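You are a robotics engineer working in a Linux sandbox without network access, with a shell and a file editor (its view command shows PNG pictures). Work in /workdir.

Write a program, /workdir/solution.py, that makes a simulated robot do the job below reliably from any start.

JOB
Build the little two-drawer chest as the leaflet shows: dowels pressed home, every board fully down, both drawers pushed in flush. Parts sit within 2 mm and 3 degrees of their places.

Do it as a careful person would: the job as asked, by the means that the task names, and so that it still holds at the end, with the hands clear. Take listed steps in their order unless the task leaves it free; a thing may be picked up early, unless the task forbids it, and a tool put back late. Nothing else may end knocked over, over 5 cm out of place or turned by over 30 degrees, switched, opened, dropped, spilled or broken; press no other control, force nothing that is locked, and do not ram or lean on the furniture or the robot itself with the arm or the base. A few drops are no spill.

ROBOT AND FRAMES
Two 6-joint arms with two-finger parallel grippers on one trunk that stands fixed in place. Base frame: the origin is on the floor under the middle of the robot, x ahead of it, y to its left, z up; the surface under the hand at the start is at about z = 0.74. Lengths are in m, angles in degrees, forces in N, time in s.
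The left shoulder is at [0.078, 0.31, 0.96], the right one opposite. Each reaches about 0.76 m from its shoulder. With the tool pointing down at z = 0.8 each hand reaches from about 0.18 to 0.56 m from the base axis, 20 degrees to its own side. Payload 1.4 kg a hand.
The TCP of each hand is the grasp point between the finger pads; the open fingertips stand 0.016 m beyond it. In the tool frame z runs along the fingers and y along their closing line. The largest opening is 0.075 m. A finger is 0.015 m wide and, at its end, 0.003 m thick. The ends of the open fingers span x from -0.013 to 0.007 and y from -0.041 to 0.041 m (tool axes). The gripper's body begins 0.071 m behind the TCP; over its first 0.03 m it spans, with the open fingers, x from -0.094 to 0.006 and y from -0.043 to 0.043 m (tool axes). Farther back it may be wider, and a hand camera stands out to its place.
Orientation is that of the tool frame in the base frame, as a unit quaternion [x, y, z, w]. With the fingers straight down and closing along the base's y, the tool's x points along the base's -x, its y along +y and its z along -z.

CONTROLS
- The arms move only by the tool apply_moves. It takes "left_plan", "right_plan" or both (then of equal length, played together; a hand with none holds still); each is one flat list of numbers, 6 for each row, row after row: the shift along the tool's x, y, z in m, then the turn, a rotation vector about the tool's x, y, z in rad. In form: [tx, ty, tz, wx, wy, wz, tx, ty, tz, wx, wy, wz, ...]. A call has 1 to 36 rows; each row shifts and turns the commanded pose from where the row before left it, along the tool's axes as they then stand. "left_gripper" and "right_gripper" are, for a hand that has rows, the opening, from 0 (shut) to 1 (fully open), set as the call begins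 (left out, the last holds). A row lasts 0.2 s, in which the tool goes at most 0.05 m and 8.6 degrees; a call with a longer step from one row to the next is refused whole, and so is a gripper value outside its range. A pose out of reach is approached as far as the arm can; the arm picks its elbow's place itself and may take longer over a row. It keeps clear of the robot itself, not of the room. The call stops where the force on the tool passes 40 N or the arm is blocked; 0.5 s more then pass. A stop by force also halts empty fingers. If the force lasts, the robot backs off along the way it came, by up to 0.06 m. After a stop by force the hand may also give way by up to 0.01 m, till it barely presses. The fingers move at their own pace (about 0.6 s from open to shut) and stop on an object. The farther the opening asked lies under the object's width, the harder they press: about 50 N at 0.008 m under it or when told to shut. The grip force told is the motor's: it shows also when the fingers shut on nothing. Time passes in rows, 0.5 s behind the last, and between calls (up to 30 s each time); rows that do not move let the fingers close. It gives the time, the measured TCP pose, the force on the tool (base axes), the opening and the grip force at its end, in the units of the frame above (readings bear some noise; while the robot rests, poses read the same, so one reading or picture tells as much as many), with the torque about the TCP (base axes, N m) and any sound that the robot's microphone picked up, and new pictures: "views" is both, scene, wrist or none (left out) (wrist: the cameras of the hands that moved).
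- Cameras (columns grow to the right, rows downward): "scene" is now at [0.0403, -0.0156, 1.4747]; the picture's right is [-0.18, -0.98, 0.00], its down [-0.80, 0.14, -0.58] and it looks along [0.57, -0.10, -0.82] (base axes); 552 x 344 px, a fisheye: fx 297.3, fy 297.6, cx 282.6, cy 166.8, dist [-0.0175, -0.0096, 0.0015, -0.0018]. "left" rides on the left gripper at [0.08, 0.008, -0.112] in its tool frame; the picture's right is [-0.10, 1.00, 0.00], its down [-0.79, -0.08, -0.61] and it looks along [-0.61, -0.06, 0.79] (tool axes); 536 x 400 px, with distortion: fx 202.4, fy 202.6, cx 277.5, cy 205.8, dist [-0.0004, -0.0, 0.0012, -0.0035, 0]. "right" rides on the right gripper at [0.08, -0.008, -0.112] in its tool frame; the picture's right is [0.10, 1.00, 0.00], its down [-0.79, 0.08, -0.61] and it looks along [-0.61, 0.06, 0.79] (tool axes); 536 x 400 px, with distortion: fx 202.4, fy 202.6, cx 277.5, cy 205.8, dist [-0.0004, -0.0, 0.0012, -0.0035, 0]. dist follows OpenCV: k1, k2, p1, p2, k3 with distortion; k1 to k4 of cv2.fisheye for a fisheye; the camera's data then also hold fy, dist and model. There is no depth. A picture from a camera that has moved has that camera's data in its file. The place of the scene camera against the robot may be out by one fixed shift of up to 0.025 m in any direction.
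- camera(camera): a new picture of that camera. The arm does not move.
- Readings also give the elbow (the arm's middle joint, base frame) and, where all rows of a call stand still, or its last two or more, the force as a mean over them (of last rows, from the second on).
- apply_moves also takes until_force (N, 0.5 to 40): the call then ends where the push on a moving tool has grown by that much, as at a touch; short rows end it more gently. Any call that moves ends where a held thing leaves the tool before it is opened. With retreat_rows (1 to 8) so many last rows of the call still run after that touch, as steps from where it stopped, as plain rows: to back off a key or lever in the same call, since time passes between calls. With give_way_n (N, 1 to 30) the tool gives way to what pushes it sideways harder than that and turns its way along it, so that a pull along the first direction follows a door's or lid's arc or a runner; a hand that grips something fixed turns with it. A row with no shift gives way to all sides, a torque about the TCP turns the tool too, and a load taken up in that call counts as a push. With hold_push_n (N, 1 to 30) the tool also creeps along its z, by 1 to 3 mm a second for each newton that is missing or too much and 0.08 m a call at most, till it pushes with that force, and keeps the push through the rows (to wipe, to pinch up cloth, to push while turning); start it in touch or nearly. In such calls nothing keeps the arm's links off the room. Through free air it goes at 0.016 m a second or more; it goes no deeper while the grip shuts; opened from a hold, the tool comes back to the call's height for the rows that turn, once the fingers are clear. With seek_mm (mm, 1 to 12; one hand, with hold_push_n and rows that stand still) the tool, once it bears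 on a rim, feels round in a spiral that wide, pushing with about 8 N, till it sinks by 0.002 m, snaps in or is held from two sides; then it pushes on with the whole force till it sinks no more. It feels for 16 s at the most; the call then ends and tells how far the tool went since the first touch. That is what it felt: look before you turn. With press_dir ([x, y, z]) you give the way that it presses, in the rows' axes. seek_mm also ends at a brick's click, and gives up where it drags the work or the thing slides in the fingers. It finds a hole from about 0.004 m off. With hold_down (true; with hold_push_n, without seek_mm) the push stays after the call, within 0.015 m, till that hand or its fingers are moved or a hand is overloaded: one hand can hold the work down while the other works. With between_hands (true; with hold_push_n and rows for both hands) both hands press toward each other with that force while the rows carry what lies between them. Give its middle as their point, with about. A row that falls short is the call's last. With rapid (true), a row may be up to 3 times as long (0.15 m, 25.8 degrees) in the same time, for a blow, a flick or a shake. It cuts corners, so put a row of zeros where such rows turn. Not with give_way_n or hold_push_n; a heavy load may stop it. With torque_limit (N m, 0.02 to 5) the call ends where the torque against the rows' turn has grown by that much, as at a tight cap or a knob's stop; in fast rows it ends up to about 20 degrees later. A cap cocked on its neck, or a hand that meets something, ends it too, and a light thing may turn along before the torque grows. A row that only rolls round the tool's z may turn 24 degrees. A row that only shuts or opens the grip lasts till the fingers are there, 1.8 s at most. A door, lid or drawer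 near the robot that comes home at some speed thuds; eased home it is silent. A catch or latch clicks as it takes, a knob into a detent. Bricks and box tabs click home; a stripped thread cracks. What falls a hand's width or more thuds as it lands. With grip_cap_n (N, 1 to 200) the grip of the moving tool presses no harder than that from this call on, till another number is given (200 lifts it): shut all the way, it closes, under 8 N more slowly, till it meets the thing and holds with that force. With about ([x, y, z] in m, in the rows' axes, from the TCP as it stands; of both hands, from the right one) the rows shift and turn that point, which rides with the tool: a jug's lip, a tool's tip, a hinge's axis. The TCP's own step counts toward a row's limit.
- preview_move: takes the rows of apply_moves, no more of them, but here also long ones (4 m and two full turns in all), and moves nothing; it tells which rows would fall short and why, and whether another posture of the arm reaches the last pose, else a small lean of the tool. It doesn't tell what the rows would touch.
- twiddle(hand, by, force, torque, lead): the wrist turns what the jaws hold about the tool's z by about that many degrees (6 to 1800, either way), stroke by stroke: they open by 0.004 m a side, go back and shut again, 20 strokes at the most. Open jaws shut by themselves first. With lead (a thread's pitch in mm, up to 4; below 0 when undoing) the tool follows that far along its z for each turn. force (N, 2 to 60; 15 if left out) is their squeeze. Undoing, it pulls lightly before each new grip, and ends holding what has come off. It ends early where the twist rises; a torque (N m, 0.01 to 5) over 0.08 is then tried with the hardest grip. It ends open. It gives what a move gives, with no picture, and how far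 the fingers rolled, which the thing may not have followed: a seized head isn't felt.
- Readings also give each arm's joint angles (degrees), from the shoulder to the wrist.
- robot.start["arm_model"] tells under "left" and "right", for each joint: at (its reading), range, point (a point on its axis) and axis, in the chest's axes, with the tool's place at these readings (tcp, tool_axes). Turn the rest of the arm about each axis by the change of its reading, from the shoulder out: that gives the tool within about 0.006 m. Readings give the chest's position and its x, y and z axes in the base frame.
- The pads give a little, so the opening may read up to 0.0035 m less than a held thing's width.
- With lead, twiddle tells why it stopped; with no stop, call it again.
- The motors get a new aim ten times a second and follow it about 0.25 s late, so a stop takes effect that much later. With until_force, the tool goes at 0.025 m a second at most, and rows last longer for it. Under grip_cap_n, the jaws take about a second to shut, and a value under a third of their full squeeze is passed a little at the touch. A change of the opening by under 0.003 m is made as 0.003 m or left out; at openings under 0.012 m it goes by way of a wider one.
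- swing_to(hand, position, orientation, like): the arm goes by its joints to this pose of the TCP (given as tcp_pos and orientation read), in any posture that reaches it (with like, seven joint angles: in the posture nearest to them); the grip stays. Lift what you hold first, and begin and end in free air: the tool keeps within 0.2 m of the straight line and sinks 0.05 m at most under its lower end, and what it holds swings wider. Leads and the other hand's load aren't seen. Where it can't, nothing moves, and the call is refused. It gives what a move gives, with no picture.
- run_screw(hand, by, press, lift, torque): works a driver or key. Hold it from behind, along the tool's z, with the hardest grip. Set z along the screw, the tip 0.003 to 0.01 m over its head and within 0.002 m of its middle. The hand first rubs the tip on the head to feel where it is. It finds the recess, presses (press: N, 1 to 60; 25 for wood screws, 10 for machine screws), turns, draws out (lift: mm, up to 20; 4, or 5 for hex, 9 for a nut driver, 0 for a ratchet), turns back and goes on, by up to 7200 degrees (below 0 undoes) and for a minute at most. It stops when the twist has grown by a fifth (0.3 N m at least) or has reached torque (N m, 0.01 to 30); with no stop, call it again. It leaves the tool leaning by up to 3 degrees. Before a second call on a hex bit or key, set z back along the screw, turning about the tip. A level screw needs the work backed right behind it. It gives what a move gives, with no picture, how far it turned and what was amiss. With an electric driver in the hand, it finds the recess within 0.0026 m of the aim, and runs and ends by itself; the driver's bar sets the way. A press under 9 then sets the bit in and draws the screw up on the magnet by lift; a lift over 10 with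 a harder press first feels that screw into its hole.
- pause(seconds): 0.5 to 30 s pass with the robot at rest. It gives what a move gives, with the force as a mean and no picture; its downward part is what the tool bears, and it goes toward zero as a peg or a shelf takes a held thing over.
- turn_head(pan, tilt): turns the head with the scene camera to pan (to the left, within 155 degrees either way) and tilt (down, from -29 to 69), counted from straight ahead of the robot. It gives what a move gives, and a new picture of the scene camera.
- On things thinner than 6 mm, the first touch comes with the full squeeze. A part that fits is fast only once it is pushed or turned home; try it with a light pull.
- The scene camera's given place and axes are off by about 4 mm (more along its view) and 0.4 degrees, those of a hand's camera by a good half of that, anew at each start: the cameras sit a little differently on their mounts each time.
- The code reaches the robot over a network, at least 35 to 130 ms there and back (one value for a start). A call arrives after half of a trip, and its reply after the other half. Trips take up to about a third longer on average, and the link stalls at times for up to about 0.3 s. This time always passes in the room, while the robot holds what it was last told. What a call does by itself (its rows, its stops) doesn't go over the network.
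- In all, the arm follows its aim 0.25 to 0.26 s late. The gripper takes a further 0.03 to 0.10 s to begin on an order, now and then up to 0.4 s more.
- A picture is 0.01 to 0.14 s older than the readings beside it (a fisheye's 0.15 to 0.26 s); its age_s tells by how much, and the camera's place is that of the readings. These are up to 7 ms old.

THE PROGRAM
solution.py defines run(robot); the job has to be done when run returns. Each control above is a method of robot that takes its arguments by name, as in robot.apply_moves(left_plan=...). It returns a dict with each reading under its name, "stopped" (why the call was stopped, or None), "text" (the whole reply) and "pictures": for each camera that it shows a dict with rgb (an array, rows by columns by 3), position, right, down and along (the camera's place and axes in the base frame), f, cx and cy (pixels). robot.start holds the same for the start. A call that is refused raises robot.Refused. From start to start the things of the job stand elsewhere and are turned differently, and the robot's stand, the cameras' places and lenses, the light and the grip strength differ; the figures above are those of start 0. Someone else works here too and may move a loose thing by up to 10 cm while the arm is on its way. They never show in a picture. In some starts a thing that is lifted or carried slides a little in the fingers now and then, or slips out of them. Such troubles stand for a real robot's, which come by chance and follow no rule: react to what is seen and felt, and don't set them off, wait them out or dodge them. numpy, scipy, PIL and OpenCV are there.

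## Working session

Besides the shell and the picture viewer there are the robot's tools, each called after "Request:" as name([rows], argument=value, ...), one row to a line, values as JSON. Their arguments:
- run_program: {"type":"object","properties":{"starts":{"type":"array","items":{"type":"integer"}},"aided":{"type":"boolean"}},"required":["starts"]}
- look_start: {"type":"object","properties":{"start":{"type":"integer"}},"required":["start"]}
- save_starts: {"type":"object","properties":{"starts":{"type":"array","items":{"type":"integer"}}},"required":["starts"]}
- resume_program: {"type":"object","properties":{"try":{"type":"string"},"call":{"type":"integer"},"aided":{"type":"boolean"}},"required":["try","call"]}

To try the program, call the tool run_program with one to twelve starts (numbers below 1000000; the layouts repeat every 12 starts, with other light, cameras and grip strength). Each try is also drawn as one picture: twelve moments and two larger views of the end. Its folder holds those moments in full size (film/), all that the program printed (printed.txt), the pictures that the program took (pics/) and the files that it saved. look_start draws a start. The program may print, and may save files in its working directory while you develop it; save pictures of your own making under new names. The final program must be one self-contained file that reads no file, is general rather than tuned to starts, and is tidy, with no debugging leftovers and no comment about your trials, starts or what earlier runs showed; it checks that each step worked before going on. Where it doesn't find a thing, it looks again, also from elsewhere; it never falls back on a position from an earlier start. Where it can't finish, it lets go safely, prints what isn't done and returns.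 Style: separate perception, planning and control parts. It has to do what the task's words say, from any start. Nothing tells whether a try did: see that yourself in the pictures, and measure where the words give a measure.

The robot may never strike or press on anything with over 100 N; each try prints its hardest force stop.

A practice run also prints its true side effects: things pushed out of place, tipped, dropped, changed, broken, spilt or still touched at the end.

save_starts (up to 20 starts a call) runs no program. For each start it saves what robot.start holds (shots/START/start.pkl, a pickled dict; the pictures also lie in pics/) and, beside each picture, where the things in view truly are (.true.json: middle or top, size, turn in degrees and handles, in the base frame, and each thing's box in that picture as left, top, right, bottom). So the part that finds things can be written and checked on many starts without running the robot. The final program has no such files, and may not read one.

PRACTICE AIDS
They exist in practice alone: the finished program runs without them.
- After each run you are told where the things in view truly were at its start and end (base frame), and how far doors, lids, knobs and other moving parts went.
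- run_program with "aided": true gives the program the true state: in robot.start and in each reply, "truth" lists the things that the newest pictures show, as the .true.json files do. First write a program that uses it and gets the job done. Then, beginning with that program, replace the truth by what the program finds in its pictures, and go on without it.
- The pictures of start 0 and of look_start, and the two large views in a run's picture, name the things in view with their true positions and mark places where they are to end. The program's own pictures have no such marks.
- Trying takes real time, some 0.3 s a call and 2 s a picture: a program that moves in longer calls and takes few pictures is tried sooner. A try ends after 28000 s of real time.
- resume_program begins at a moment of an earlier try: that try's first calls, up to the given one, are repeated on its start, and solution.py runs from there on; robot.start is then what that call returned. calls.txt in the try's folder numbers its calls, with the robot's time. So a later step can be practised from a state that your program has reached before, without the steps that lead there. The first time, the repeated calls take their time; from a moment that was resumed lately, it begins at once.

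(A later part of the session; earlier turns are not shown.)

```bash
cd /workdir; cat src/i_control.py src/j_survey.py
```

```text
# ======================================================================================
# Control: moving the soft arms, gripping, pressing and looking
# ======================================================================================

def rows_along(hand, joints):
    tools = [forward(q, hand) for q in joints]
    return np.array([step_between(a, b) for a, b in zip(tools, tools[1:])])


def paced(paths, steps):
    """Joint angles, row by row, along the hands' paths: with given row lengths, starting and ending gently."""
    moves = np.array([rows_along(hand, path) for hand, path in paths.items()])
    sizes = np.maximum(np.linalg.norm(moves[..., :3], axis=2), np.linalg.norm(moves[..., 3:], axis=2) / 3.2).max(axis=0)
    run = np.r_[0, np.cumsum(sizes / steps + 1e-9)]
    for count in itertools.count(1):
        speeds = np.minimum(1, np.minimum(np.arange(1, count + 1) / 2, np.arange(count, 0, -1) / 3))
        if speeds.sum() >= run[-1]:
            break
    marks = np.r_[0, np.cumsum(speeds), speeds.sum()] * run[-1] / speeds.sum()
    return {hand: np.array([np.interp(marks, run, column) for column in path.T]).T for hand, path in paths.items()}


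def parked(hand):
    """Joint angles that keep a hand out of the way and out of the scene camera's view."""
    side = 1 if hand == 'left' else -1
    return backward(pose([0.28, side * 0.53, 0.97], tool_axes(side * 20 * DEG, 15 * DEG)), hand)


class Rig:
    """Works the robot, and keeps the world and the calibration in step with it."""

    def __init__(self, robot, world):
        self.robot, self.world = robot, world
        self.arms = {hand: Arm(hand, robot.start) for hand in HANDS}
        lenses = {hand: Picture(robot.start['pictures'][hand], hand) for hand in HANDS}
        self.cal = Calibration({hand: inverse(forward(arm.q, hand)) @ lenses[hand].given for hand, arm in self.arms.items()})
        self.plan = Planner(world, self.cal, self.arms, lenses)
        self.tool = self.plan.tool
        self.onlooker = None

    def call(self, name, **arguments):
        try:
            reply = getattr(self.robot, name)(**arguments)
        except self.robot.Refused as refusal:
            raise Trouble(f'{name} was refused: {refusal}')
        for hand, arm in self.arms.items():
            if hand + '_tcp_pos' in reply:
                moved = arm.read(reply)
                if moved > 0.15 * DEG:
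                    self.cal.travelled(hand, moved)
        self.carry()
        return reply

    def carry(self):
        for part in self.world.parts():
            if part.hand:
                part.pose = self.tool(part.hand) @ part.grip

    def send(self, joints, opening=None, **options):
        """One call of rows through the joint angles of one or both hands; raises Trouble if they do not all run."""
        for hand, path in joints.items():
            options[hand + '_plan'] = rows_along(hand, path).ravel().tolist()
            if opening is not None:
                options[hand + '_gripper'] = float(np.clip(opening / FULL_OPENING, 0, 1))
            self.arms[hand].command = path[-1]
        try:
            reply = self.call('apply_moves', **options)
            fault = reply['stopped'] or next((key for key in reply if 'hand out of reach' in key), None)
            if fault:
                raise Trouble(fault)
        except Trouble:
            for hand in joints:
                self.forget_command(hand)
            raise
        return reply

    def hold_still(self, *hands, rows=1, **options):
        return self.send({hand: [self.arms[hand].command] * (rows + 1) for hand in hands}, **options)

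    def forget_command(self, hand):
        arm = self.arms[hand]
        arm.command, arm.command_known, arm.sag = arm.q, False, np.zeros(6)

    def follow(self, paths, steps, opening=None):
        joints = paced({hand: np.vstack([self.arms[hand].command, path]) for hand, path in paths.items()}, steps)
        for first in range(0, min(map(len, joints.values())) - 1, 36):
            self.send({hand: path[first:first + 37] for hand, path in joints.items()}, opening)

    def regain_command(self, hand):
        """Puts the command where the arm is, after a call that has left it unknown."""
        arm = self.arms[hand]
        if not arm.command_known:
            tool, arm.command = forward(arm.q, hand), arm.q
            with contextlib.suppress(Trouble):
                self.call('swing_to', hand=hand, position=tool[:3, 3].tolist(),
                          orientation=Rotation.from_matrix(tool[:3, :3]).as_quat().tolist())
            arm.command_known = True

    def move(self, hand, goal, opening=None):
        """Takes a hand to some joint angles, along a free way."""
        arm = self.arms[hand]
        if not np.all(np.isfinite(goal)):
            raise Trouble(f'the {hand} hand does not reach')
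        self.onlooker = None if hand == self.onlooker else self.onlooker
        self.regain_command(hand)
        path, clear = self.plan.route(hand, goal, max(arm.width, opening or 0))
        steps = np.clip(1.2 * np.minimum(clear[1:], clear[:-1]), 0.008, 0.03 if self.world.load(hand) else 0.04)
        fade = np.clip(np.linspace(4, -4, len(path)), 0, 1)[:, None]
        last = np.clip((path[-1] - path[max(-4, -len(path))]) / STICKING, -1, 1)
        path = path + fade * (arm.command - arm.q) + fade[::-1] * 0.8 * STICKING * last
        arm.sag = np.zeros(6)
        self.follow({hand: path[1:]}, steps, opening)

    def travel(self, hand, tool, opening=None):
        self.move(hand, self.cal.joints(hand, tool), opening)

    def go(self, hand, tool, opening=None):
        """Takes a hand to a pose, with the other one out of its way."""
        if self.plan.near(hand, tool):
            self.park(other(hand))
        self.travel(hand, tool, opening)

    def park(self, *hands):
        for hand in hands:
            if np.abs(self.arms[hand].q - parked(hand)).max() > 5 * DEG:
                self.move(hand, parked(hand))

    def course(self, hand, goal, force=(0, 0, 0), point=TIP_MIDDLE):
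        """Commands that move a hand straight to a pose, leading each joint by its friction and by a force to be added."""
        self.regain_command(hand)
        arm = self.arms[hand]
        start, shares = self.tool(hand) @ pose(point), np.linspace(0, 1, 9)
        tools = np.array([blend(start, goal @ pose(point), share) for share in shares]) @ pose(-point)
        path = self.cal.joints(hand, tools, arm.sense)
        way = path[-1] - path[0]
        path += self.cal.joints(hand, goal, np.where(np.abs(way) > 0.15 * DEG, np.sign(way), arm.sense)) - path[-1]
        if not np.all(np.isfinite(path)):
            raise Trouble(f'the {hand} hand does not reach')
        moving = np.abs(way) > np.array([0.03, 0.03, 0.04, 0.06, 0.08, 0.25]) * DEG
        lead = arm.command - arm.q
        taut = (lead - arm.sag) * np.sign(way) > 0.5 * STICKING
        lead = np.where(moving & ~taut, arm.sag + STICKING * np.sign(way), lead)
        extra = jacobian(path[-1], hand, point)[:3].T @ self.cal.board()[:3, :3] @ force / STIFFNESS
        path = path[1:] + lead + shares[1:, None] * extra
        path[-1] = np.where(moving, path[-1], arm.command + extra)
        return path

    def glide(self, hand, goal, step=0.008, **options):
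        self.follow({hand: self.course(hand, goal, **options)}, step)

    def shove(self, hand, shift, step):
        """Shifts a hand's command, whatever the hand bears on."""
        command = forward(self.arms[hand].command, hand)
        shifts = np.linspace(0, 1, 5)[1:, None] * (self.cal.board()[:3, :3] @ shift)
        self.follow({hand: backward(np.array([shifted(command, shift) for shift in shifts]), hand)}, step)

    def is_at(self, hand, goal, point, within, way, turn):
        """Whether a point of a hand is where the goal puts it; along a given way it may be further off."""
        error = apply(self.tool(hand), point) - apply(goal, point)
        askew = np.linalg.norm(step_between(self.tool(hand), goal)[3:])
        return np.linalg.norm(error - 0.6 * (error @ way) * way) < within and askew < turn

    def settle(self, hand, goal, point=TIP_MIDDLE, within=0.0008, tries=4, way=UP, turn=DEG):
        """Corrects a hand until it is at its goal, or has had so many tries."""
        for _ in range(tries):
            if self.is_at(hand, goal, point, within, way, turn):
                break
            self.glide(hand, goal, point=point)

    def relax(self, *hands):
        """Takes back the commands to where the arms are, so that they no longer push."""
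        for hand in hands:
            self.regain_command(hand)
        self.follow({hand: [self.arms[hand].q] for hand in hands}, 0.015)
        for hand in hands:
            self.arms[hand].sag = np.zeros(6)

    def rise(self, hand, height, step=0.01):
        """Lifts a hand straight up, or as nearly so as the arm can."""
        self.glide(hand, self.cal.tool(hand, self.plan.lifted(hand, self.arms[hand].q, height)), step)

    def press(self, hand, force, rows=8, **options):
        """Presses straight down, and tells if something snapped home."""
        try:
            reply = self.call('apply_moves', hold_push_n=force, press_dir=(-self.tool(hand)[2, :3]).tolist(),
                              **{hand + '_plan': [0.0] * 6 * rows}, **options)
        finally:
            self.forget_command(hand)
            self.world.chest.stir(1)
        return 'snap' in str(reply.get('heard'))

    def set_fingers(self, hand, opening, **options):
        self.hold_still(hand, opening=opening, **options)
        return self.arms[hand].width

    def release(self, hand, opening):
        load = self.world.load(hand)
        if load:
            load.hand = None
        self.set_fingers(hand, opening)
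        self.world.chest.stir(0.5)

    def look(self, *hands):
        """Takes pictures, also with an onlooker's camera, and refines all by them; tells the pictures and the parts seen."""
        hands += (self.onlooker,) * (self.onlooker not in (None, *hands))
        reply = self.hold_still(*hands, views='wrist')
        pictures = [Picture(reply['pictures'][hand], hand) for hand in hands]
        for picture in pictures:
            arm = self.arms[picture.hand]
            picture.pose, picture.cov, _ = self.cal.expect(arm.hand, arm.q, arm.sense)
        blockers = [self.world.room] + [self.plan.hand(hand) for hand in HANDS]
        tools = {hand: self.tool(hand) for hand in HANDS}
        parts = self.world.parts()
        seen = observe(pictures, parts, blockers)
        for picture in pictures:
            picture.blockers, picture.solids = blockers, Solids(parts + blockers[1:])
            tools[picture.hand] = picture.pose @ self.cal.fingers[picture.hand]
            if picture.sound:
                self.cal.learn(picture.hand, self.arms[picture.hand].q, self.arms[picture.hand].sense, picture)
        for part in seen:
            if part.hand:
                part.grip = inverse(tools[part.hand]) @ part.pose
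        self.carry()
        return pictures, seen


# ======================================================================================
# The job: finding the board and the loose parts
# ======================================================================================

BOARD_LEVEL = 0.749
DRAWER_AREA = (-0.185, 0.3, -0.37, 0.37)
DOWEL_AREA = (-0.2, 0.42, -0.42, 0.42)
# Tool places (x, y toward the hand's side, z) and attitudes (swing, tilt, roll) for the first pictures.
FIRST_VIEWS = [(-0.03, 0.1, 0.2, 0, 15, 0), (0, 0.06, 0.17, 0, 25, 50), (-0.02, 0.12, 0.16, 0, 20, -50),
               (-0.05, 0.08, 0.15, 30, 25, 0), (-0.03, 0.12, 0.16, -25, 25, 0)]


class Survey:
    """Finds out where the board, the hands and the loose parts are."""

    def __init__(self, rig):
        self.rig, self.world, self.cal, self.plan = rig, rig.world, rig.cal, rig.plan

    def begin(self):
        self.rig.follow({hand: np.linspace(self.rig.arms[hand].q, parked(hand), 8)[1:] for hand in HANDS}, 0.04)
        self.overview()
        for hand in HANDS:
            self.calibrate(hand)

    def scene(self):
        """A scene picture that is fitted to the board, and the board's pose as this camera has it."""
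        for pan, tilt in ((6, 55), (0, 50), (18, 58), (-10, 60)):
            picture = Picture(self.rig.call('turn_head', pan=pan, tilt=tilt)['pictures']['scene'])
            rough = find_board(picture, BOARD_LEVEL)
            if rough is not None:
                self.world.room = self.world.room or make_room(rough[0, 3])
                picture.pose, picture.cov = inverse(rough) @ picture.given, spread(15, 15, 15, 0.8, 0.8, 0.8)
                known = [part for part in self.world.parts() if not part.lost and not part.hand]
                picture.blockers = [self.world.room]
                refine([picture], known, [], picture.blockers)
                if picture.sound:
                    board = picture.given @ inverse(picture.pose)
                    return picture, pose([*board[:2, 3], BOARD_LEVEL], rot_z(heading(board)))
        raise Trouble('the work board is not in sight')

    def overview(self):
        """Places the board and the drawers by the scene camera."""
        picture, board = self.scene()
        self.cal.set_board(board, 15 * MM, 1.2 * DEG)
        self.add_drawers(picture)

    def relocate(self):
        """Looks over the whole board for the parts that are no longer where they were."""
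        self.rig.park(*HANDS)
        picture = self.scene()[0]
        self.world.drawers = [drawer for drawer in self.world.drawers if not drawer.lost]
        for part in self.world.parts():
            if part.lost:
                place = track_down(picture, part, [rest for rest in self.world.parts() if rest is not part])
                if place is None:
                    raise Trouble(f'the {part.name} is nowhere to be seen')
                part.pose, part.lost = place, False
                part.doubt(spread(3, 3, 3, 1, 1, 2))
        self.add_drawers(picture)

    def shift_board(self, board, shift, turn):
        self.world.room.pose = inverse(board) @ self.cal.board() @ self.world.room.pose
        self.cal.set_board(board, shift, turn)
        self.rig.carry()

    def add_drawers(self, picture):
        masks = []
        for _ in range(4):
            picture.solids, picture.free = Solids(self.world.parts() + masks), None
            place = spot_drawer(picture, DRAWER_AREA) if len(self.world.drawers) < 2 else None
            if place is None:
                break
            drawer = make_drawer(place)
            drawer.doubt(spread(5, 5, 2, 1.5, 1.5, 4))
            (self.world.drawers if confirm(picture, drawer, self.world.parts()) else masks).append(drawer)
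            drawer.rest(0)
            drawer.stir(2)

    def calibrate(self, hand):
        side = 1 if hand == 'left' else -1
        sound, offsets = 0, []
        for x, y, z, swing, tilt, roll in FIRST_VIEWS:
            place = np.array([x, side * y, z])
            outward = unit((place - apply(inverse(self.cal.board()), SHOULDER[hand])) * [1, 1, 0])
            R = tool_axes(np.arctan2(outward[1], outward[0]) - side * swing * DEG, tilt * DEG, roll * DEG)
            tools = np.array([pose(place - back * outward, R) for back in np.arange(0, 0.25, 0.01)])
            reachable = joint_room(self.cal.joints(hand, tools)) > 3 * DEG
            if reachable.any():
                self.rig.travel(hand, tools[reachable.argmax()], FULL_OPENING)
                picture = self.rig.look(hand)[0][0]
                sound += picture.sound
                offsets.append(spot_fingers(picture, self.rig.arms[hand].width, self.cal.fingers[hand]))
        self.rig.park(hand)
        offsets = [offset for offset in offsets if offset is not None]
        if sound < 3 or not offsets:
            raise Trouble(f'the {hand} camera does not make out the board and the fingers')
        self.cal.fingers[hand] = self.cal.fingers[hand] @ step_pose(np.median(offsets, axis=0))

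    def look_at(self, points, weights, hands=HANDS):
        """Takes the picture that shows most of some weighted points; None if no hand can look there."""
        views = {hand: self.plan.view(hand, points, weights) for hand in hands}
        hand = max(hands, key=lambda hand: views[hand][1])
        if views[hand][0] is None:
            return None
        self.rig.go(hand, views[hand][0])
        return self.rig.look(hand)[0][0]

    def watch(self, part, way):
        """Posts the free hand where its camera shows the chest and a held part on its way there."""
        hand = other(part.hand)
        tool = self.plan.vantage(hand, part, way)[0]
        if tool is not None:
            self.rig.travel(hand, tool)
            self.rig.onlooker = hand
        self.rig.look(part.hand)

    def inspect(self, part):
        """Measures how a part stands on the chest, and tells if it was seen."""
        views = {hand: self.plan.vantage(hand, part) for hand in HANDS}
        hand = min(HANDS, key=lambda hand: views[hand][1])
        if views[hand][0] is None:
            raise Trouble(f'no hand can look at the {part.name}')
        self.rig.go(hand, views[hand][0])
        part.stir(0.5)
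        return part in self.rig.look(hand)[1]

    def update_dowels(self, picture, area=DOWEL_AREA):
        """Strikes out the loose dowels that a picture does not show where it should, and enters the new ones."""
        if not picture.sound:
            return
        counts = picture.counts
        for dowel in self.world.loose_dowels():
            looked, found = counts.get(dowel, (0, 0))
            if looked >= 10 and found < 0.45 * looked:
                self.world.dowels.remove(dowel)
        picture.solids, picture.free = Solids(self.world.parts() + picture.blockers[1:]), None
        for place in spot_dowels([picture], self.plan.things(), area):
            dowel = make_dowel(place)
            dowel.doubt(spread(2, 2, 1, 3, 3, 8) if abs(place[2, 2]) < 0.5 else spread(1, 1, 3, 3, 3, 1))
            if confirm(picture, dowel, self.world.parts()) and stands_out(picture, dowel):
                axis, eye = apply(dowel.pose, [[0, 0, z] for z in (-0.008, 0, 0.008)]), picture.pose[:3, 3]
                twice = self.world.dowels and np.isfinite(Solids(self.world.dowels).cast(eye, axis - eye)[0]).any()
                # Next to a drawer, wood counts as a dowel only if the drawer itself has been made out.
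                walled = any(Solids([drawer]).distance(axis).min() < (0.002 if looked < 1.7 * found else 0.02)
                             for drawer, (looked, found) in counts.items() if drawer in self.world.drawers)
                if not twice and not walled and Solids(self.world.parts()).distance(axis).max() > 0.002:
                    self.world.dowels.append(dowel)

    def find_dowels(self, wanted, near=None, views=12):
        """Looks round, first near the holder or a given point, until so many loose dowels are known."""
        points, open_ = resting_places(self.plan.things(), 0.008, DOWEL_AREA)
        points = points[open_]
        middle = np.c_[np.clip(points[:, 0], -0.12, 0.3), np.full(len(points), HOLDER_Y * MM)] if near is None else near[:2]
        weights = np.exp(-np.linalg.norm(points[:, :2] - middle, axis=1) / 0.05) * np.where(points[:, 2] > 0.03, 0.1, 1)
        for _ in range(views):
            if len(self.world.loose_dowels()) >= wanted:
                break
            some = self.plan.random.choice(len(points), 700, p=weights / weights.sum())
            picture = self.look_at(points[some], np.ones(len(some)))
            if picture is None:
                weights[some] *= 0.1
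            else:
                weights *= 1.02 - np.minimum(1, 1.5 * sight(picture, points)[1])
                self.update_dowels(picture)
```

```bash
cd /workdir; cat src/k_board.py src/l_dowels.py
```

```text
# ======================================================================================
# The job: handling parts, and bringing the work within reach
# ======================================================================================

IN_HAND = spread(1.2, 0.3, 1.2, 0.5, 2, 0.4)


def drawer_places(spacing, turns):
    """Poses at which a drawer rests safely on the board."""
    return [pose((x, y, 0), rot_z(turn)) @ pose((-0.055, 0, 0)) for turn in turns
            for x in np.arange(-0.15, 0.151, spacing) for y in np.arange(-0.324, 0.325, spacing)]


class Bench:
    """Takes hold of parts and moves them about."""

    def __init__(self, survey):
        self.survey, self.rig, self.world, self.cal, self.plan = survey, survey.rig, survey.world, survey.cal, survey.plan

    def line_up(self, hand, aim, gap, point=TIP_MIDDLE, way=UP, within=0.0008, turn=DEG, tries=4):
        """Brings a hand, under the cameras' eyes, to a gap short of the pose that the aim gives by the latest pictures."""
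        for _ in range(3):
            self.rig.settle(hand, shifted(aim(), gap * way), point, within, tries, way, turn)
            self.rig.look(hand)
            if self.rig.is_at(hand, shifted(aim(), gap * way), point, 1.5 * within, way, 1.5 * turn):
                break

    def grip(self, hand, *widths):
        """Shuts the fingers, and checks that they have stopped on something of one of these widths."""
        width = self.rig.set_fingers(hand, 0)
        if not any(max(wanted - 0.004, 0.001) < width < wanted + 0.0025 for wanted in widths):
            raise Trouble(f'the {hand} fingers have missed their hold')
        return width

    def check_hold(self, part, doubt=IN_HAND):
        """Measures how a part sits in the fingers."""
        part.doubt(doubt, self.rig.tool(part.hand))
        seen = self.rig.look(part.hand)[1]
        if self.rig.arms[part.hand].width < 0.001:
            raise Trouble(f'the {part.name} has slipped from the fingers')
        return part in seen

    def take(self, part, choice):
        """Grips a wall of a part from above and lifts the part."""
        hand = choice.hand
        self.rig.go(hand, raised(part.pose @ choice.tool, 0.05), choice.opening)
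        part.stir(0.7)
        if part not in self.rig.look(hand)[1]:
            part.lost = True
            raise Trouble(f'the {part.name} is not where it was')
        self.line_up(hand, lambda: part.pose @ choice.tool, 0.028, within=0.0012)
        self.rig.glide(hand, part.pose @ choice.tool)
        self.rig.settle(hand, part.pose @ choice.tool, within=0.0015, tries=2)
        self.rig.look(hand)
        self.pinch(part, choice)
        part.taken_from, part.base = part.pose, None
        self.rig.rise(hand, 0.03)
        self.check_hold(part)

    def pinch(self, part, choice):
        """Shuts the fingers on a wall, which draws it in line with them."""
        self.grip(choice.hand, choice.width)
        off = step_between(choice.tool, inverse(part.pose) @ self.rig.tool(choice.hand))
        part.hand, part.grip = choice.hand, inverse(choice.tool @ step_pose(off * [1, 0, 1, 0, 1, 0]))

    def pass_on(self, part, choice):
        """Has the other hand take a held wall from above."""
        giver, taker = part.hand, choice.hand
        self.bring(part, self.plan.rendezvous(part, choice))
        self.rig.travel(taker, raised(part.pose @ choice.tool, 0.05), choice.opening + 0.006)
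        for gap in (0.028, 0.028, 0):
            self.rig.look(*HANDS)
            self.rig.settle(taker, raised(part.pose @ choice.tool, gap), within=0.0015, tries=3)
        self.pinch(part, choice)
        self.rig.set_fingers(giver, choice.opening + 0.006)
        self.rig.rise(giver, 0.04)
        self.rig.park(giver)
        self.check_hold(part)

    def hover(self, part, base, place, point=(0, 0, 0), way=UP, within=0.0008, turn=0.4 * DEG, tries=7):
        """Lines up a point of a held part with a place in the frame of a base."""
        self.line_up(part.hand, lambda: base.pose @ place @ inverse(part.grip), 0, apply(part.grip, point), way, within, turn, tries)

    def bring(self, part, place):
        self.rig.go(part.hand, place @ inverse(part.grip))
        self.check_hold(part)

    def set_down(self, part, place):
        hand = part.hand
        self.bring(part, raised(place, 0.025))
        self.hover(part, self.world.board, raised(place, 0.006), within=0.002, turn=DEG, tries=4)
        self.rig.glide(hand, raised(place, -0.0015) @ inverse(part.grip), 0.003)
        self.rig.release(hand, self.rig.arms[hand].width + 0.012)
        part.rest(place[2, 3])
        self.rig.rise(hand, 0.04)
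        self.rig.look(hand)

    def fetch(self, part, last_grips, goals, grips=None, stages=()):
        """Takes up a part so that it can go through its goals, and sets it down for a new grip where that is needed."""
        for _ in range(4):
            choice, stage = self.plan.transfer(part, last_grips, goals, grips or last_grips, stages)
            if not choice:
                break
            self.take(part, choice)
            if stage is None:
                return
            self.set_down(part, stage)
        raise Trouble(f'no hand can bring the {part.name} to its place')

    def move_aside(self, part, grasp):
        """Moves a drawer or the loose top the least way that makes room for a grasp; tells if it could."""
        if part is self.world.top:
            grips, places = TOP_GRIPS, [pose((x, y, 0.025), rot_z(turn * DEG)) for x in (-0.13, -0.115, -0.1, -0.085)
                                        for y in np.arange(-0.05, 0.051, 0.01) for turn in (0, -12, 12)]
        else:
            grips, places = DRAWER_GRIPS, drawer_places(0.012, heading(part.pose) + np.array([0, -20, 20, -45, 45]) * DEG)
        places.sort(key=lambda place: np.linalg.norm(step_between(part.pose, place) * [1, 1, 0, 0, 0, 0.06]))
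        space = Space([part])
        clear = (place for place in self.plan.vacant(part, places)
                 if space.leeway(part.pose @ inverse(place) @ grasp.tool, grasp.opening) > 0.0055)
        for place in itertools.islice(clear, 12):
            choice = self.plan.either(grips, [part.pose, place], [part])
            if choice.score > -5:
                self.take(part, choice)
                self.set_down(part, place)
                return True
        return False

    def push_down(self, point, force):
        """Presses on a point with the shut fingers."""
        choice = self.plan.either(touches(point + 0.008 * UP, -UP), [np.eye(4)])
        if not choice:
            raise Trouble('no hand can press there')
        self.rig.go(choice.hand, raised(choice.tool, 0.015), 0.0)
        self.line_up(choice.hand, lambda: choice.tool, -0.003, within=0.0015)
        self.rig.press(choice.hand, force, rows=20)
        self.rig.relax(choice.hand)
        self.rig.rise(choice.hand, 0.035)

    def take_handle(self, hand, moved):
        for _ in range(3):
            choice = self.plan.handle(hand, moved)
            if not choice:
                raise Trouble(f'the {hand} hand finds no hold on the work board')
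            self.rig.go(hand, raised(choice.tool, 0.05 if hand == 'right' else 0.075), choice.opening)
            self.survey.update_dowels(self.rig.look(hand)[0][0])
            if Space(self.plan.things()).leeway(choice.tool, choice.opening) > 0.002:
                break
        self.rig.settle(hand, raised(choice.tool, 0.05 if hand == 'right' else 0.075), within=0.002)
        self.line_up(hand, lambda: choice.tool, 0.014, within=0.0012)
        self.rig.glide(hand, choice.tool)
        self.grip(hand, choice.width)
        return choice.opening

    def slide_board(self, goal):
        """Slides the work board with both hands to a pose in the base frame."""
        start = self.cal.board()
        moved = inverse(start) @ goal
        openings = {hand: self.take_handle(hand, moved) for hand in HANDS}
        first = {hand: self.rig.tool(hand) for hand in HANDS}
        way = unit(moved[:3, 3])
        try:
            for stride in range(10):
                gaps = {hand: apply(moved, first[hand][:3, 3]) - self.rig.tool(hand)[:3, 3] for hand in HANDS}
                left_over = max(gap @ way for gap in gaps.values())
                if left_over < 0.005:
                    break
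                rest = max(left_over - 0.05, 0)
                self.rig.follow({hand: self.rig.course(hand, shifted(moved @ first[hand], -rest * way), force=way * 4 * (stride == 0))
                                 for hand in HANDS}, 0.006)
        finally:
            self.rig.relax(*HANDS)
            before, after = (np.array([tools[hand][:3, 3] * [1, 1, 0] for hand in HANDS])
                             for tools in (first, {hand: self.rig.tool(hand) for hand in HANDS}))
            R = rot_z(np.diff([np.arctan2(*(ends[0] - ends[1])[1::-1]) for ends in (before, after)])[0])
            self.survey.shift_board(start @ pose(after.mean(axis=0) - R @ before.mean(axis=0), R), 4 * MM, 0.7 * DEG)
            self.world.dowels = []
            for hand in HANDS:
                self.rig.set_fingers(hand, openings[hand])
            for hand in HANDS:
                self.rig.rise(hand, 0.09, 0.012)
            for hand in HANDS:
                self.rig.look(hand)


# ======================================================================================
# The job: the dowels
# ======================================================================================

DEEP, SHALLOW = 0.0155, 0.0105
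DOWEL_SINKS = 0.011
DOWEL_IN_HAND = spread(1.5, 0.3, 1.5, 1.5, 5, 1.5)


class Dowelling:
    """Picks up the dowels, stands them up by passing them from hand to hand, and presses them into the plinth."""

    def __init__(self, bench):
        self.bench, self.survey, self.rig, self.world, self.plan = bench, bench.survey, bench.rig, bench.world, bench.plan
        self.empty = list(HOLES)
        self.misses = []

    def mouth(self, hole):
        return apply(self.world.chest.pose, np.array([*hole, PLINTH_TOP]) * MM)

    def ease_at(self, hand, hole):
        """How easily a hand presses a dowel into a hole, and how far it leans for that."""
        options = [(standing_grips(self.mouth(hole) + [0, 0, 0.022], DEEP, [lean]), lean) for lean in (12, 18, 24)]
        return max((self.plan.ease(hand, grips.tools).max() - (lean - 12) / 5, lean * DEG) for grips, lean in options)

    def holes_of(self, hand):
        """The empty holes that a hand serves about as well as the other one; those it serves far better come first."""
        lead = {hole: max(self.ease_at(hand, hole)[0], -20) - max(self.ease_at(other(hand), hole)[0], -20) for hole in self.empty}
        return sorted((hole for hole in self.empty if lead[hole] > -1), key=lambda hole: -lead[hole])

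    def advance(self):
        """Does the next thing toward one more dowel in the plinth."""
        dowel = next((dowel for dowel in self.world.dowels if dowel.hand), None)
        if dowel is None:
            return self.take_next()
        holes, overlap = self.holes_of(dowel.hand), self.overlap(dowel)
        upright = dowel.grip[2, 2] > 0.8 and 0.0115 < overlap < 0.019
        for hole in holes if upright else ():
            choice = self.way_to_insert(dowel, hole)
            if choice.score > -7:
                return self.insert(dowel, hole, choice)
        if abs(dowel.grip[1, 2]) > 0.5 or overlap > 0.016 or not self.hand_over(dowel):
            self.lay_out(dowel)
        return None

    @staticmethod
    def overlap(dowel):
        """How much of a held dowel's length is not clear of the fingers, counted from its held end."""
        along = np.arange(-0.015, 0.0151, 0.0005)
        points = apply(dowel.grip, along[:, None] * UP) * [1, 0, 1]
        between = Solids([make_hand('', 0, np.eye(4))]).distance(points) < 0.0002
        return along[between].max(initial=-0.015) + 0.015

    def way_to_take(self, hand, dowel, squeeze, ignore=()):
        if stands(dowel):
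            grips = standing_grips(dowel.pose[:3, 3], *((DEEP, (12, 20, 28)) if self.holes_of(hand) else (SHALLOW, (36, 28))))
        elif squeeze:
            return self.plan.squeeze(hand, dowel, ignore)
        else:
            grips = free_end_grips(dowel.pose)
        return self.plan.choose(hand, grips, [np.eye(4)], [dowel, *ignore])

    def choose_dowel(self, ignore=()):
        """The worth of the loose dowel that is best taken next, the dowel, the way to take it, and whether that is a mere squeeze."""
        serves = {hand: bool(self.holes_of(hand)) for hand in HANDS}
        best = (-np.inf, None, Choice(), False)
        for squeeze in (False, True):
            for dowel, hand in itertools.product(self.world.loose_dowels(), HANDS):
                if squeeze and (best[0] > -3.5 or stands(dowel)):
                    continue
                choice = self.way_to_take(hand, dowel, squeeze, ignore)
                direct = serves[hand] if stands(dowel) else serves[other(hand)]
                worth = choice.score - 2.5 * squeeze - 1.5 * (not direct and not squeeze) + 2 * stands(dowel) - 2 * self.missed(dowel)
                best = max(best, (worth, dowel, choice, squeeze), key=lambda option: option[0])
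        return best

    def missed(self, dowel):
        return sum(np.linalg.norm(dowel.pose[:3, 3] - miss) < 0.012 for miss in self.misses)

    def take_next(self):
        """Takes the handiest loose dowel; if none is handy, looks for more or nudges one."""
        if not self.world.loose_dowels():
            self.survey.find_dowels(len(self.empty))
        worth, dowel, choice, squeeze = self.choose_dowel()
        if worth < -6 and len(self.world.loose_dowels()) < len(self.empty):
            self.survey.find_dowels(len(self.empty), views=5)
            worth, dowel, choice, squeeze = self.choose_dowel()
        if worth < -6 and self.clear_way(worth):
            return None
        if worth < -6:
            pushes = [(self.plan.nudge(hand, loose), loose) for loose in self.world.loose_dowels() for hand in HANDS if not stands(loose)]
            push, loose = max(pushes, key=lambda pair: pair[0].score - 2 * self.missed(pair[1]), default=(Choice(), None))
            if push and push.score - 2 * self.missed(loose) > worth - 1:
                return self.nudge(loose, push)
        if not choice:
            self.world.dowels = []
            raise Trouble('no loose dowel can be taken')
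        return self.pick(dowel, choice, squeeze)

    def clear_way(self, worth):
        """Moves a drawer or the top aside if that makes a dowel much easier to take, and tells if it did."""
        for part in [*self.world.drawers, self.world.top]:
            if Solids([part]).distance(np.array([dowel.pose[:3, 3] for dowel in self.world.loose_dowels()] + [9 * UP]), 0.1).min() < 0.07:
                better, _, choice, _ = self.choose_dowel([part])
                if better > max(worth + 2, -7) and self.bench.move_aside(part, choice):
                    return True
        return False

    def approach(self, dowel, choice, replan):
        """Brings a hand over a dowel and looks; tells the choice as it stands then, or None if the dowel is gone."""
        planned = dowel.pose
        self.misses.append(planned[:3, 3])
        self.rig.go(choice.hand, raised(choice.tool, 0.04), choice.opening)
        dowel.cov = dowel.cov + spread(1.5, 1.5, 1.5, 3, 3, 0) * (not stands(dowel))
        known = list(self.world.dowels)
        self.survey.update_dowels(self.rig.look(choice.hand)[0][0], np.repeat(planned[:2, 3], 2) + [-0.07, 0.07, -0.07, 0.07])
        if dowel not in self.world.dowels or any(part.lost for part in self.world.parts()):
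            return None
        if self.world.dowels != known or np.linalg.norm(step_between(planned, dowel.pose)[:5] * [1, 1, 1, 0.015, 0.015]) > 0.002:
            choice = replan()
            if choice.score < -9:
                return None
            self.rig.go(choice.hand, raised(choice.tool, 0.04), choice.opening)
        return choice

    def nudge(self, dowel, push):
        push = self.approach(dowel, push, lambda: self.plan.nudge(push.hand, dowel))
        if push:
            stroke = unit(push.tool[:3, 0] * [1, 1, 0]) * (NUDGE + 0.006)
            self.bench.line_up(push.hand, lambda: push.tool, 0.012, within=0.0012)
            self.rig.glide(push.hand, push.tool, 0.005)
            self.rig.glide(push.hand, shifted(push.tool, stroke), 0.004)
            self.world.dowels.remove(dowel)
            self.rig.rise(push.hand, 0.035)
            self.survey.find_dowels(len(self.world.loose_dowels()) + 1, dowel.pose[:3, 3] + stroke, 4)

    def pick(self, dowel, choice, squeeze):
        hand = choice.hand
        choice = self.approach(dowel, choice, lambda: self.way_to_take(hand, dowel, squeeze))
        if not choice:
            return
        planned = dowel.pose

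        def aim():
            return shifted(choice.tool, (dowel.pose - planned)[:3, 3] * [1, 1, stands(dowel)])

        self.bench.line_up(hand, aim, 0.019 if stands(dowel) else 0.011)
        self.rig.glide(hand, raised(aim(), 0 if stands(dowel) else -0.0015), 0.005)
        self.world.dowels.remove(dowel)
        self.clamp(hand, dowel)
        self.world.dowels.append(dowel)
        hole = next((hole for hole in self.empty if np.linalg.norm(self.mouth(hole)[:2] - planned[:2, 3]) < 0.004), None)
        if hole and stands(dowel):
            self.drive(dowel, hole)
        else:
            self.rig.rise(hand, 0.04)
            self.check_hold(dowel)

    def clamp(self, hand, dowel):
        width, tool = self.bench.grip(hand, 0.008, 0.03), self.rig.tool(hand)
        if width < 0.0053:
            raise Trouble(f'the {hand} fingers hold something thinner than a dowel')
        grip = inverse(tool) @ dowel.pose
        if abs(grip[1, 2]) > 0.5:
            grip[:3, 2] = np.cross([0, 1, 0], tool[2, :3])
        dowel.hand, dowel.grip = hand, clamped(grip, width > 0.02)
        dowel.pose = tool @ dowel.grip

    def check_hold(self, dowel):
        return self.bench.check_hold(dowel, DOWEL_IN_HAND)

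    def lay_out(self, dowel):
        """Lays a held dowel on the loose top, where there is room to take it by one end."""
        hand = dowel.hand
        picker = other(hand) if not self.holes_of(other(hand)) else hand
        axis = dowel.pose[:3, 2]
        level = rot_about(np.cross(axis, unit(axis * [1, 1, 0]))) @ dowel.pose[:3, :3]
        places = [self.world.top.pose @ pose((x, y, 0.019), rot_z(turn) @ level) for x in (-0.03, -0.01, 0.01)
                  for y in np.arange(-0.09, 0.1, 0.03) for turn in np.arange(0, 360, 15) * DEG]
        places = [place for place in places if place[0, 3] > RAILS[0] * MM]
        tools = np.array(places) @ inverse(dowel.grip)
        tools[:, 2, 3] += np.maximum(places[0][2, 3] - 0.004 - apply(tools, TIP_CORNERS)[..., 2].min(axis=1), 0)
        opening = self.rig.arms[hand].width + 0.01
        scores = self.plan.ease(hand, tools) + safety(Space(self.plan.things()).leeway(raised(tools, 0.005), opening) - 0.003)
        picks, space = np.array([free_end_grips(place).tools for place in places]), Space(self.plan.things())
        scores = scores[:, None] + self.plan.ease(picker, picks)
        hopeful = scores > scores.max() - 5
        # The dowel may come to rest a little off its place.
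        scores[hopeful] += safety(space.leeway(picks[hopeful], 0.018) - 0.005)
        scores = np.where(hopeful, scores, -np.inf).max(axis=1)
        i = scores.argmax()
        if scores[i] < -14:
            raise Trouble('there is no room to lay the dowel down')
        self.rig.go(hand, raised(tools[i], 0.03))
        self.rig.look(hand)
        self.rig.settle(hand, raised(tools[i], 0.008), within=0.002)
        self.rig.glide(hand, raised(tools[i], -0.001), 0.004)
        self.rig.release(hand, opening)
        dowel.pose = pose([*dowel.pose[:2, 3], places[i][2, 3]], places[i][:3, :3])
        dowel.doubt(spread(3, 3, 0.4, 1, 1, 8))
        self.rig.rise(hand, 0.035)
        self.rig.look(hand)

    def hand_over(self, dowel):
        giver, taker = dowel.hand, other(dowel.hand)
        holes = self.holes_of(taker)
        leans, overlap = ([self.ease_at(taker, holes[0])[1]], DEEP) if holes else ([50 * DEG, 75 * DEG], SHALLOW)
        meeting = self.plan.meeting(dowel, leans, overlap)
        if meeting is None:
            return False
        giving, taking, lean = meeting
        self.rig.go(giver, giving)
        self.check_hold(dowel)
        self.rig.travel(taker, shifted(taking, 0.05 * dowel.pose[:3, 2]), 0.02)
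        wanted = axial_grip(lean, min(overlap, 0.028 - self.overlap(dowel)))

        def aim():
            options = spun(dowel.pose @ FLIP, 360) @ inverse(wanted)
            return options[np.argmax(np.sum(options[:, :3, :3] * taking[:3, :3], axis=(1, 2)))]

        for gap in (0.032, overlap + 0.004, overlap + 0.004):
            self.rig.look(*HANDS)
            self.rig.settle(taker, shifted(aim(), gap * dowel.pose[:3, 2]), way=dowel.pose[:3, 2])
        self.rig.glide(taker, aim(), 0.005)
        self.rig.settle(taker, aim(), within=0.0012, tries=2, way=np.zeros(3))
        self.rig.look(*HANDS)
        self.clamp(taker, dowel)
        dowel.doubt(DOWEL_IN_HAND / 2, self.rig.tool(taker))
        self.rig.set_fingers(giver, 0.02)
        self.rig.glide(giver, shifted(self.rig.tool(giver), 0.04 * unit(0.5 * dowel.pose[:3, 2] - self.rig.tool(giver)[:3, 2])))
        self.rig.look(*HANDS)
        self.rig.park(giver)
        self.check_hold(dowel)
        return True

    def way_to_insert(self, dowel, hole):
        grips = Grips(0.01, [(tool, 0) for tool in spun(pose(self.mouth(hole) + DOWEL_END) @ FLIP, 48) @ inverse(dowel.grip)])
        grips.merits = -np.abs(self.plan.cal.joints(dowel.hand, grips.tools)[:, 4]) * 6
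        return self.plan.choose(dowel.hand, grips, [np.eye(4)])

    def insert(self, dowel, hole, choice):
        hand = dowel.hand
        self.rig.go(hand, raised(choice.tool, 0.025))
        self.check_hold(dowel)
        foot = apply(dowel.grip, DOWEL_END)
        self.bench.line_up(hand, lambda: plumb(choice.tool, dowel.grip, self.mouth(hole)), 0.004, foot, tries=6)
        snapped = self.rig.press(hand, 22, seek_mm=6)
        off = apply(dowel.pose, DOWEL_END) - self.mouth(hole)
        if not snapped and (off[2] > -0.005 or np.linalg.norm(off[:2]) > 0.009):
            self.rig.rise(hand, 0.012 - off[2])
            raise Trouble('the dowel has not found its hole')
        self.drive(dowel, hole, snapped)

    def drive(self, dowel, hole, snapped=False):
        """Presses a dowel that is in its hole home, lets go, and measures how far it stands out."""
        hand, chest = dowel.hand, self.world.chest
        home = pose(np.array([*hole, PLINTH_TOP]) * MM + DOWEL_END - DOWEL_SINKS * UP)
        snapped = snapped or self.rig.press(hand, 28, rows=15)
        self.rig.relax(hand)
        self.rig.release(hand, 0.02)
        dowel.pose = chest.pose @ raised(home, 0 if snapped else 0.002)
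        dowel.doubt(spread(1, 1, 0.5 if snapped else 3, 0.5, 0.5, 0.5))
        self.rig.rise(hand, 0.035)
        seen = dowel in self.rig.look(hand)[1]
        if not seen and not snapped:
            self.world.dowels.remove(dowel)
            self.survey.find_dowels(len(self.world.loose_dowels()) + 1, self.mouth(hole), 3)
        elif dowel.pose[2, 3] < home[2, 3] + (0.002 if snapped else 0.001):
            self.empty.remove(hole)
            self.world.dowels.remove(dowel)
            chest.join(dowel, home)
```

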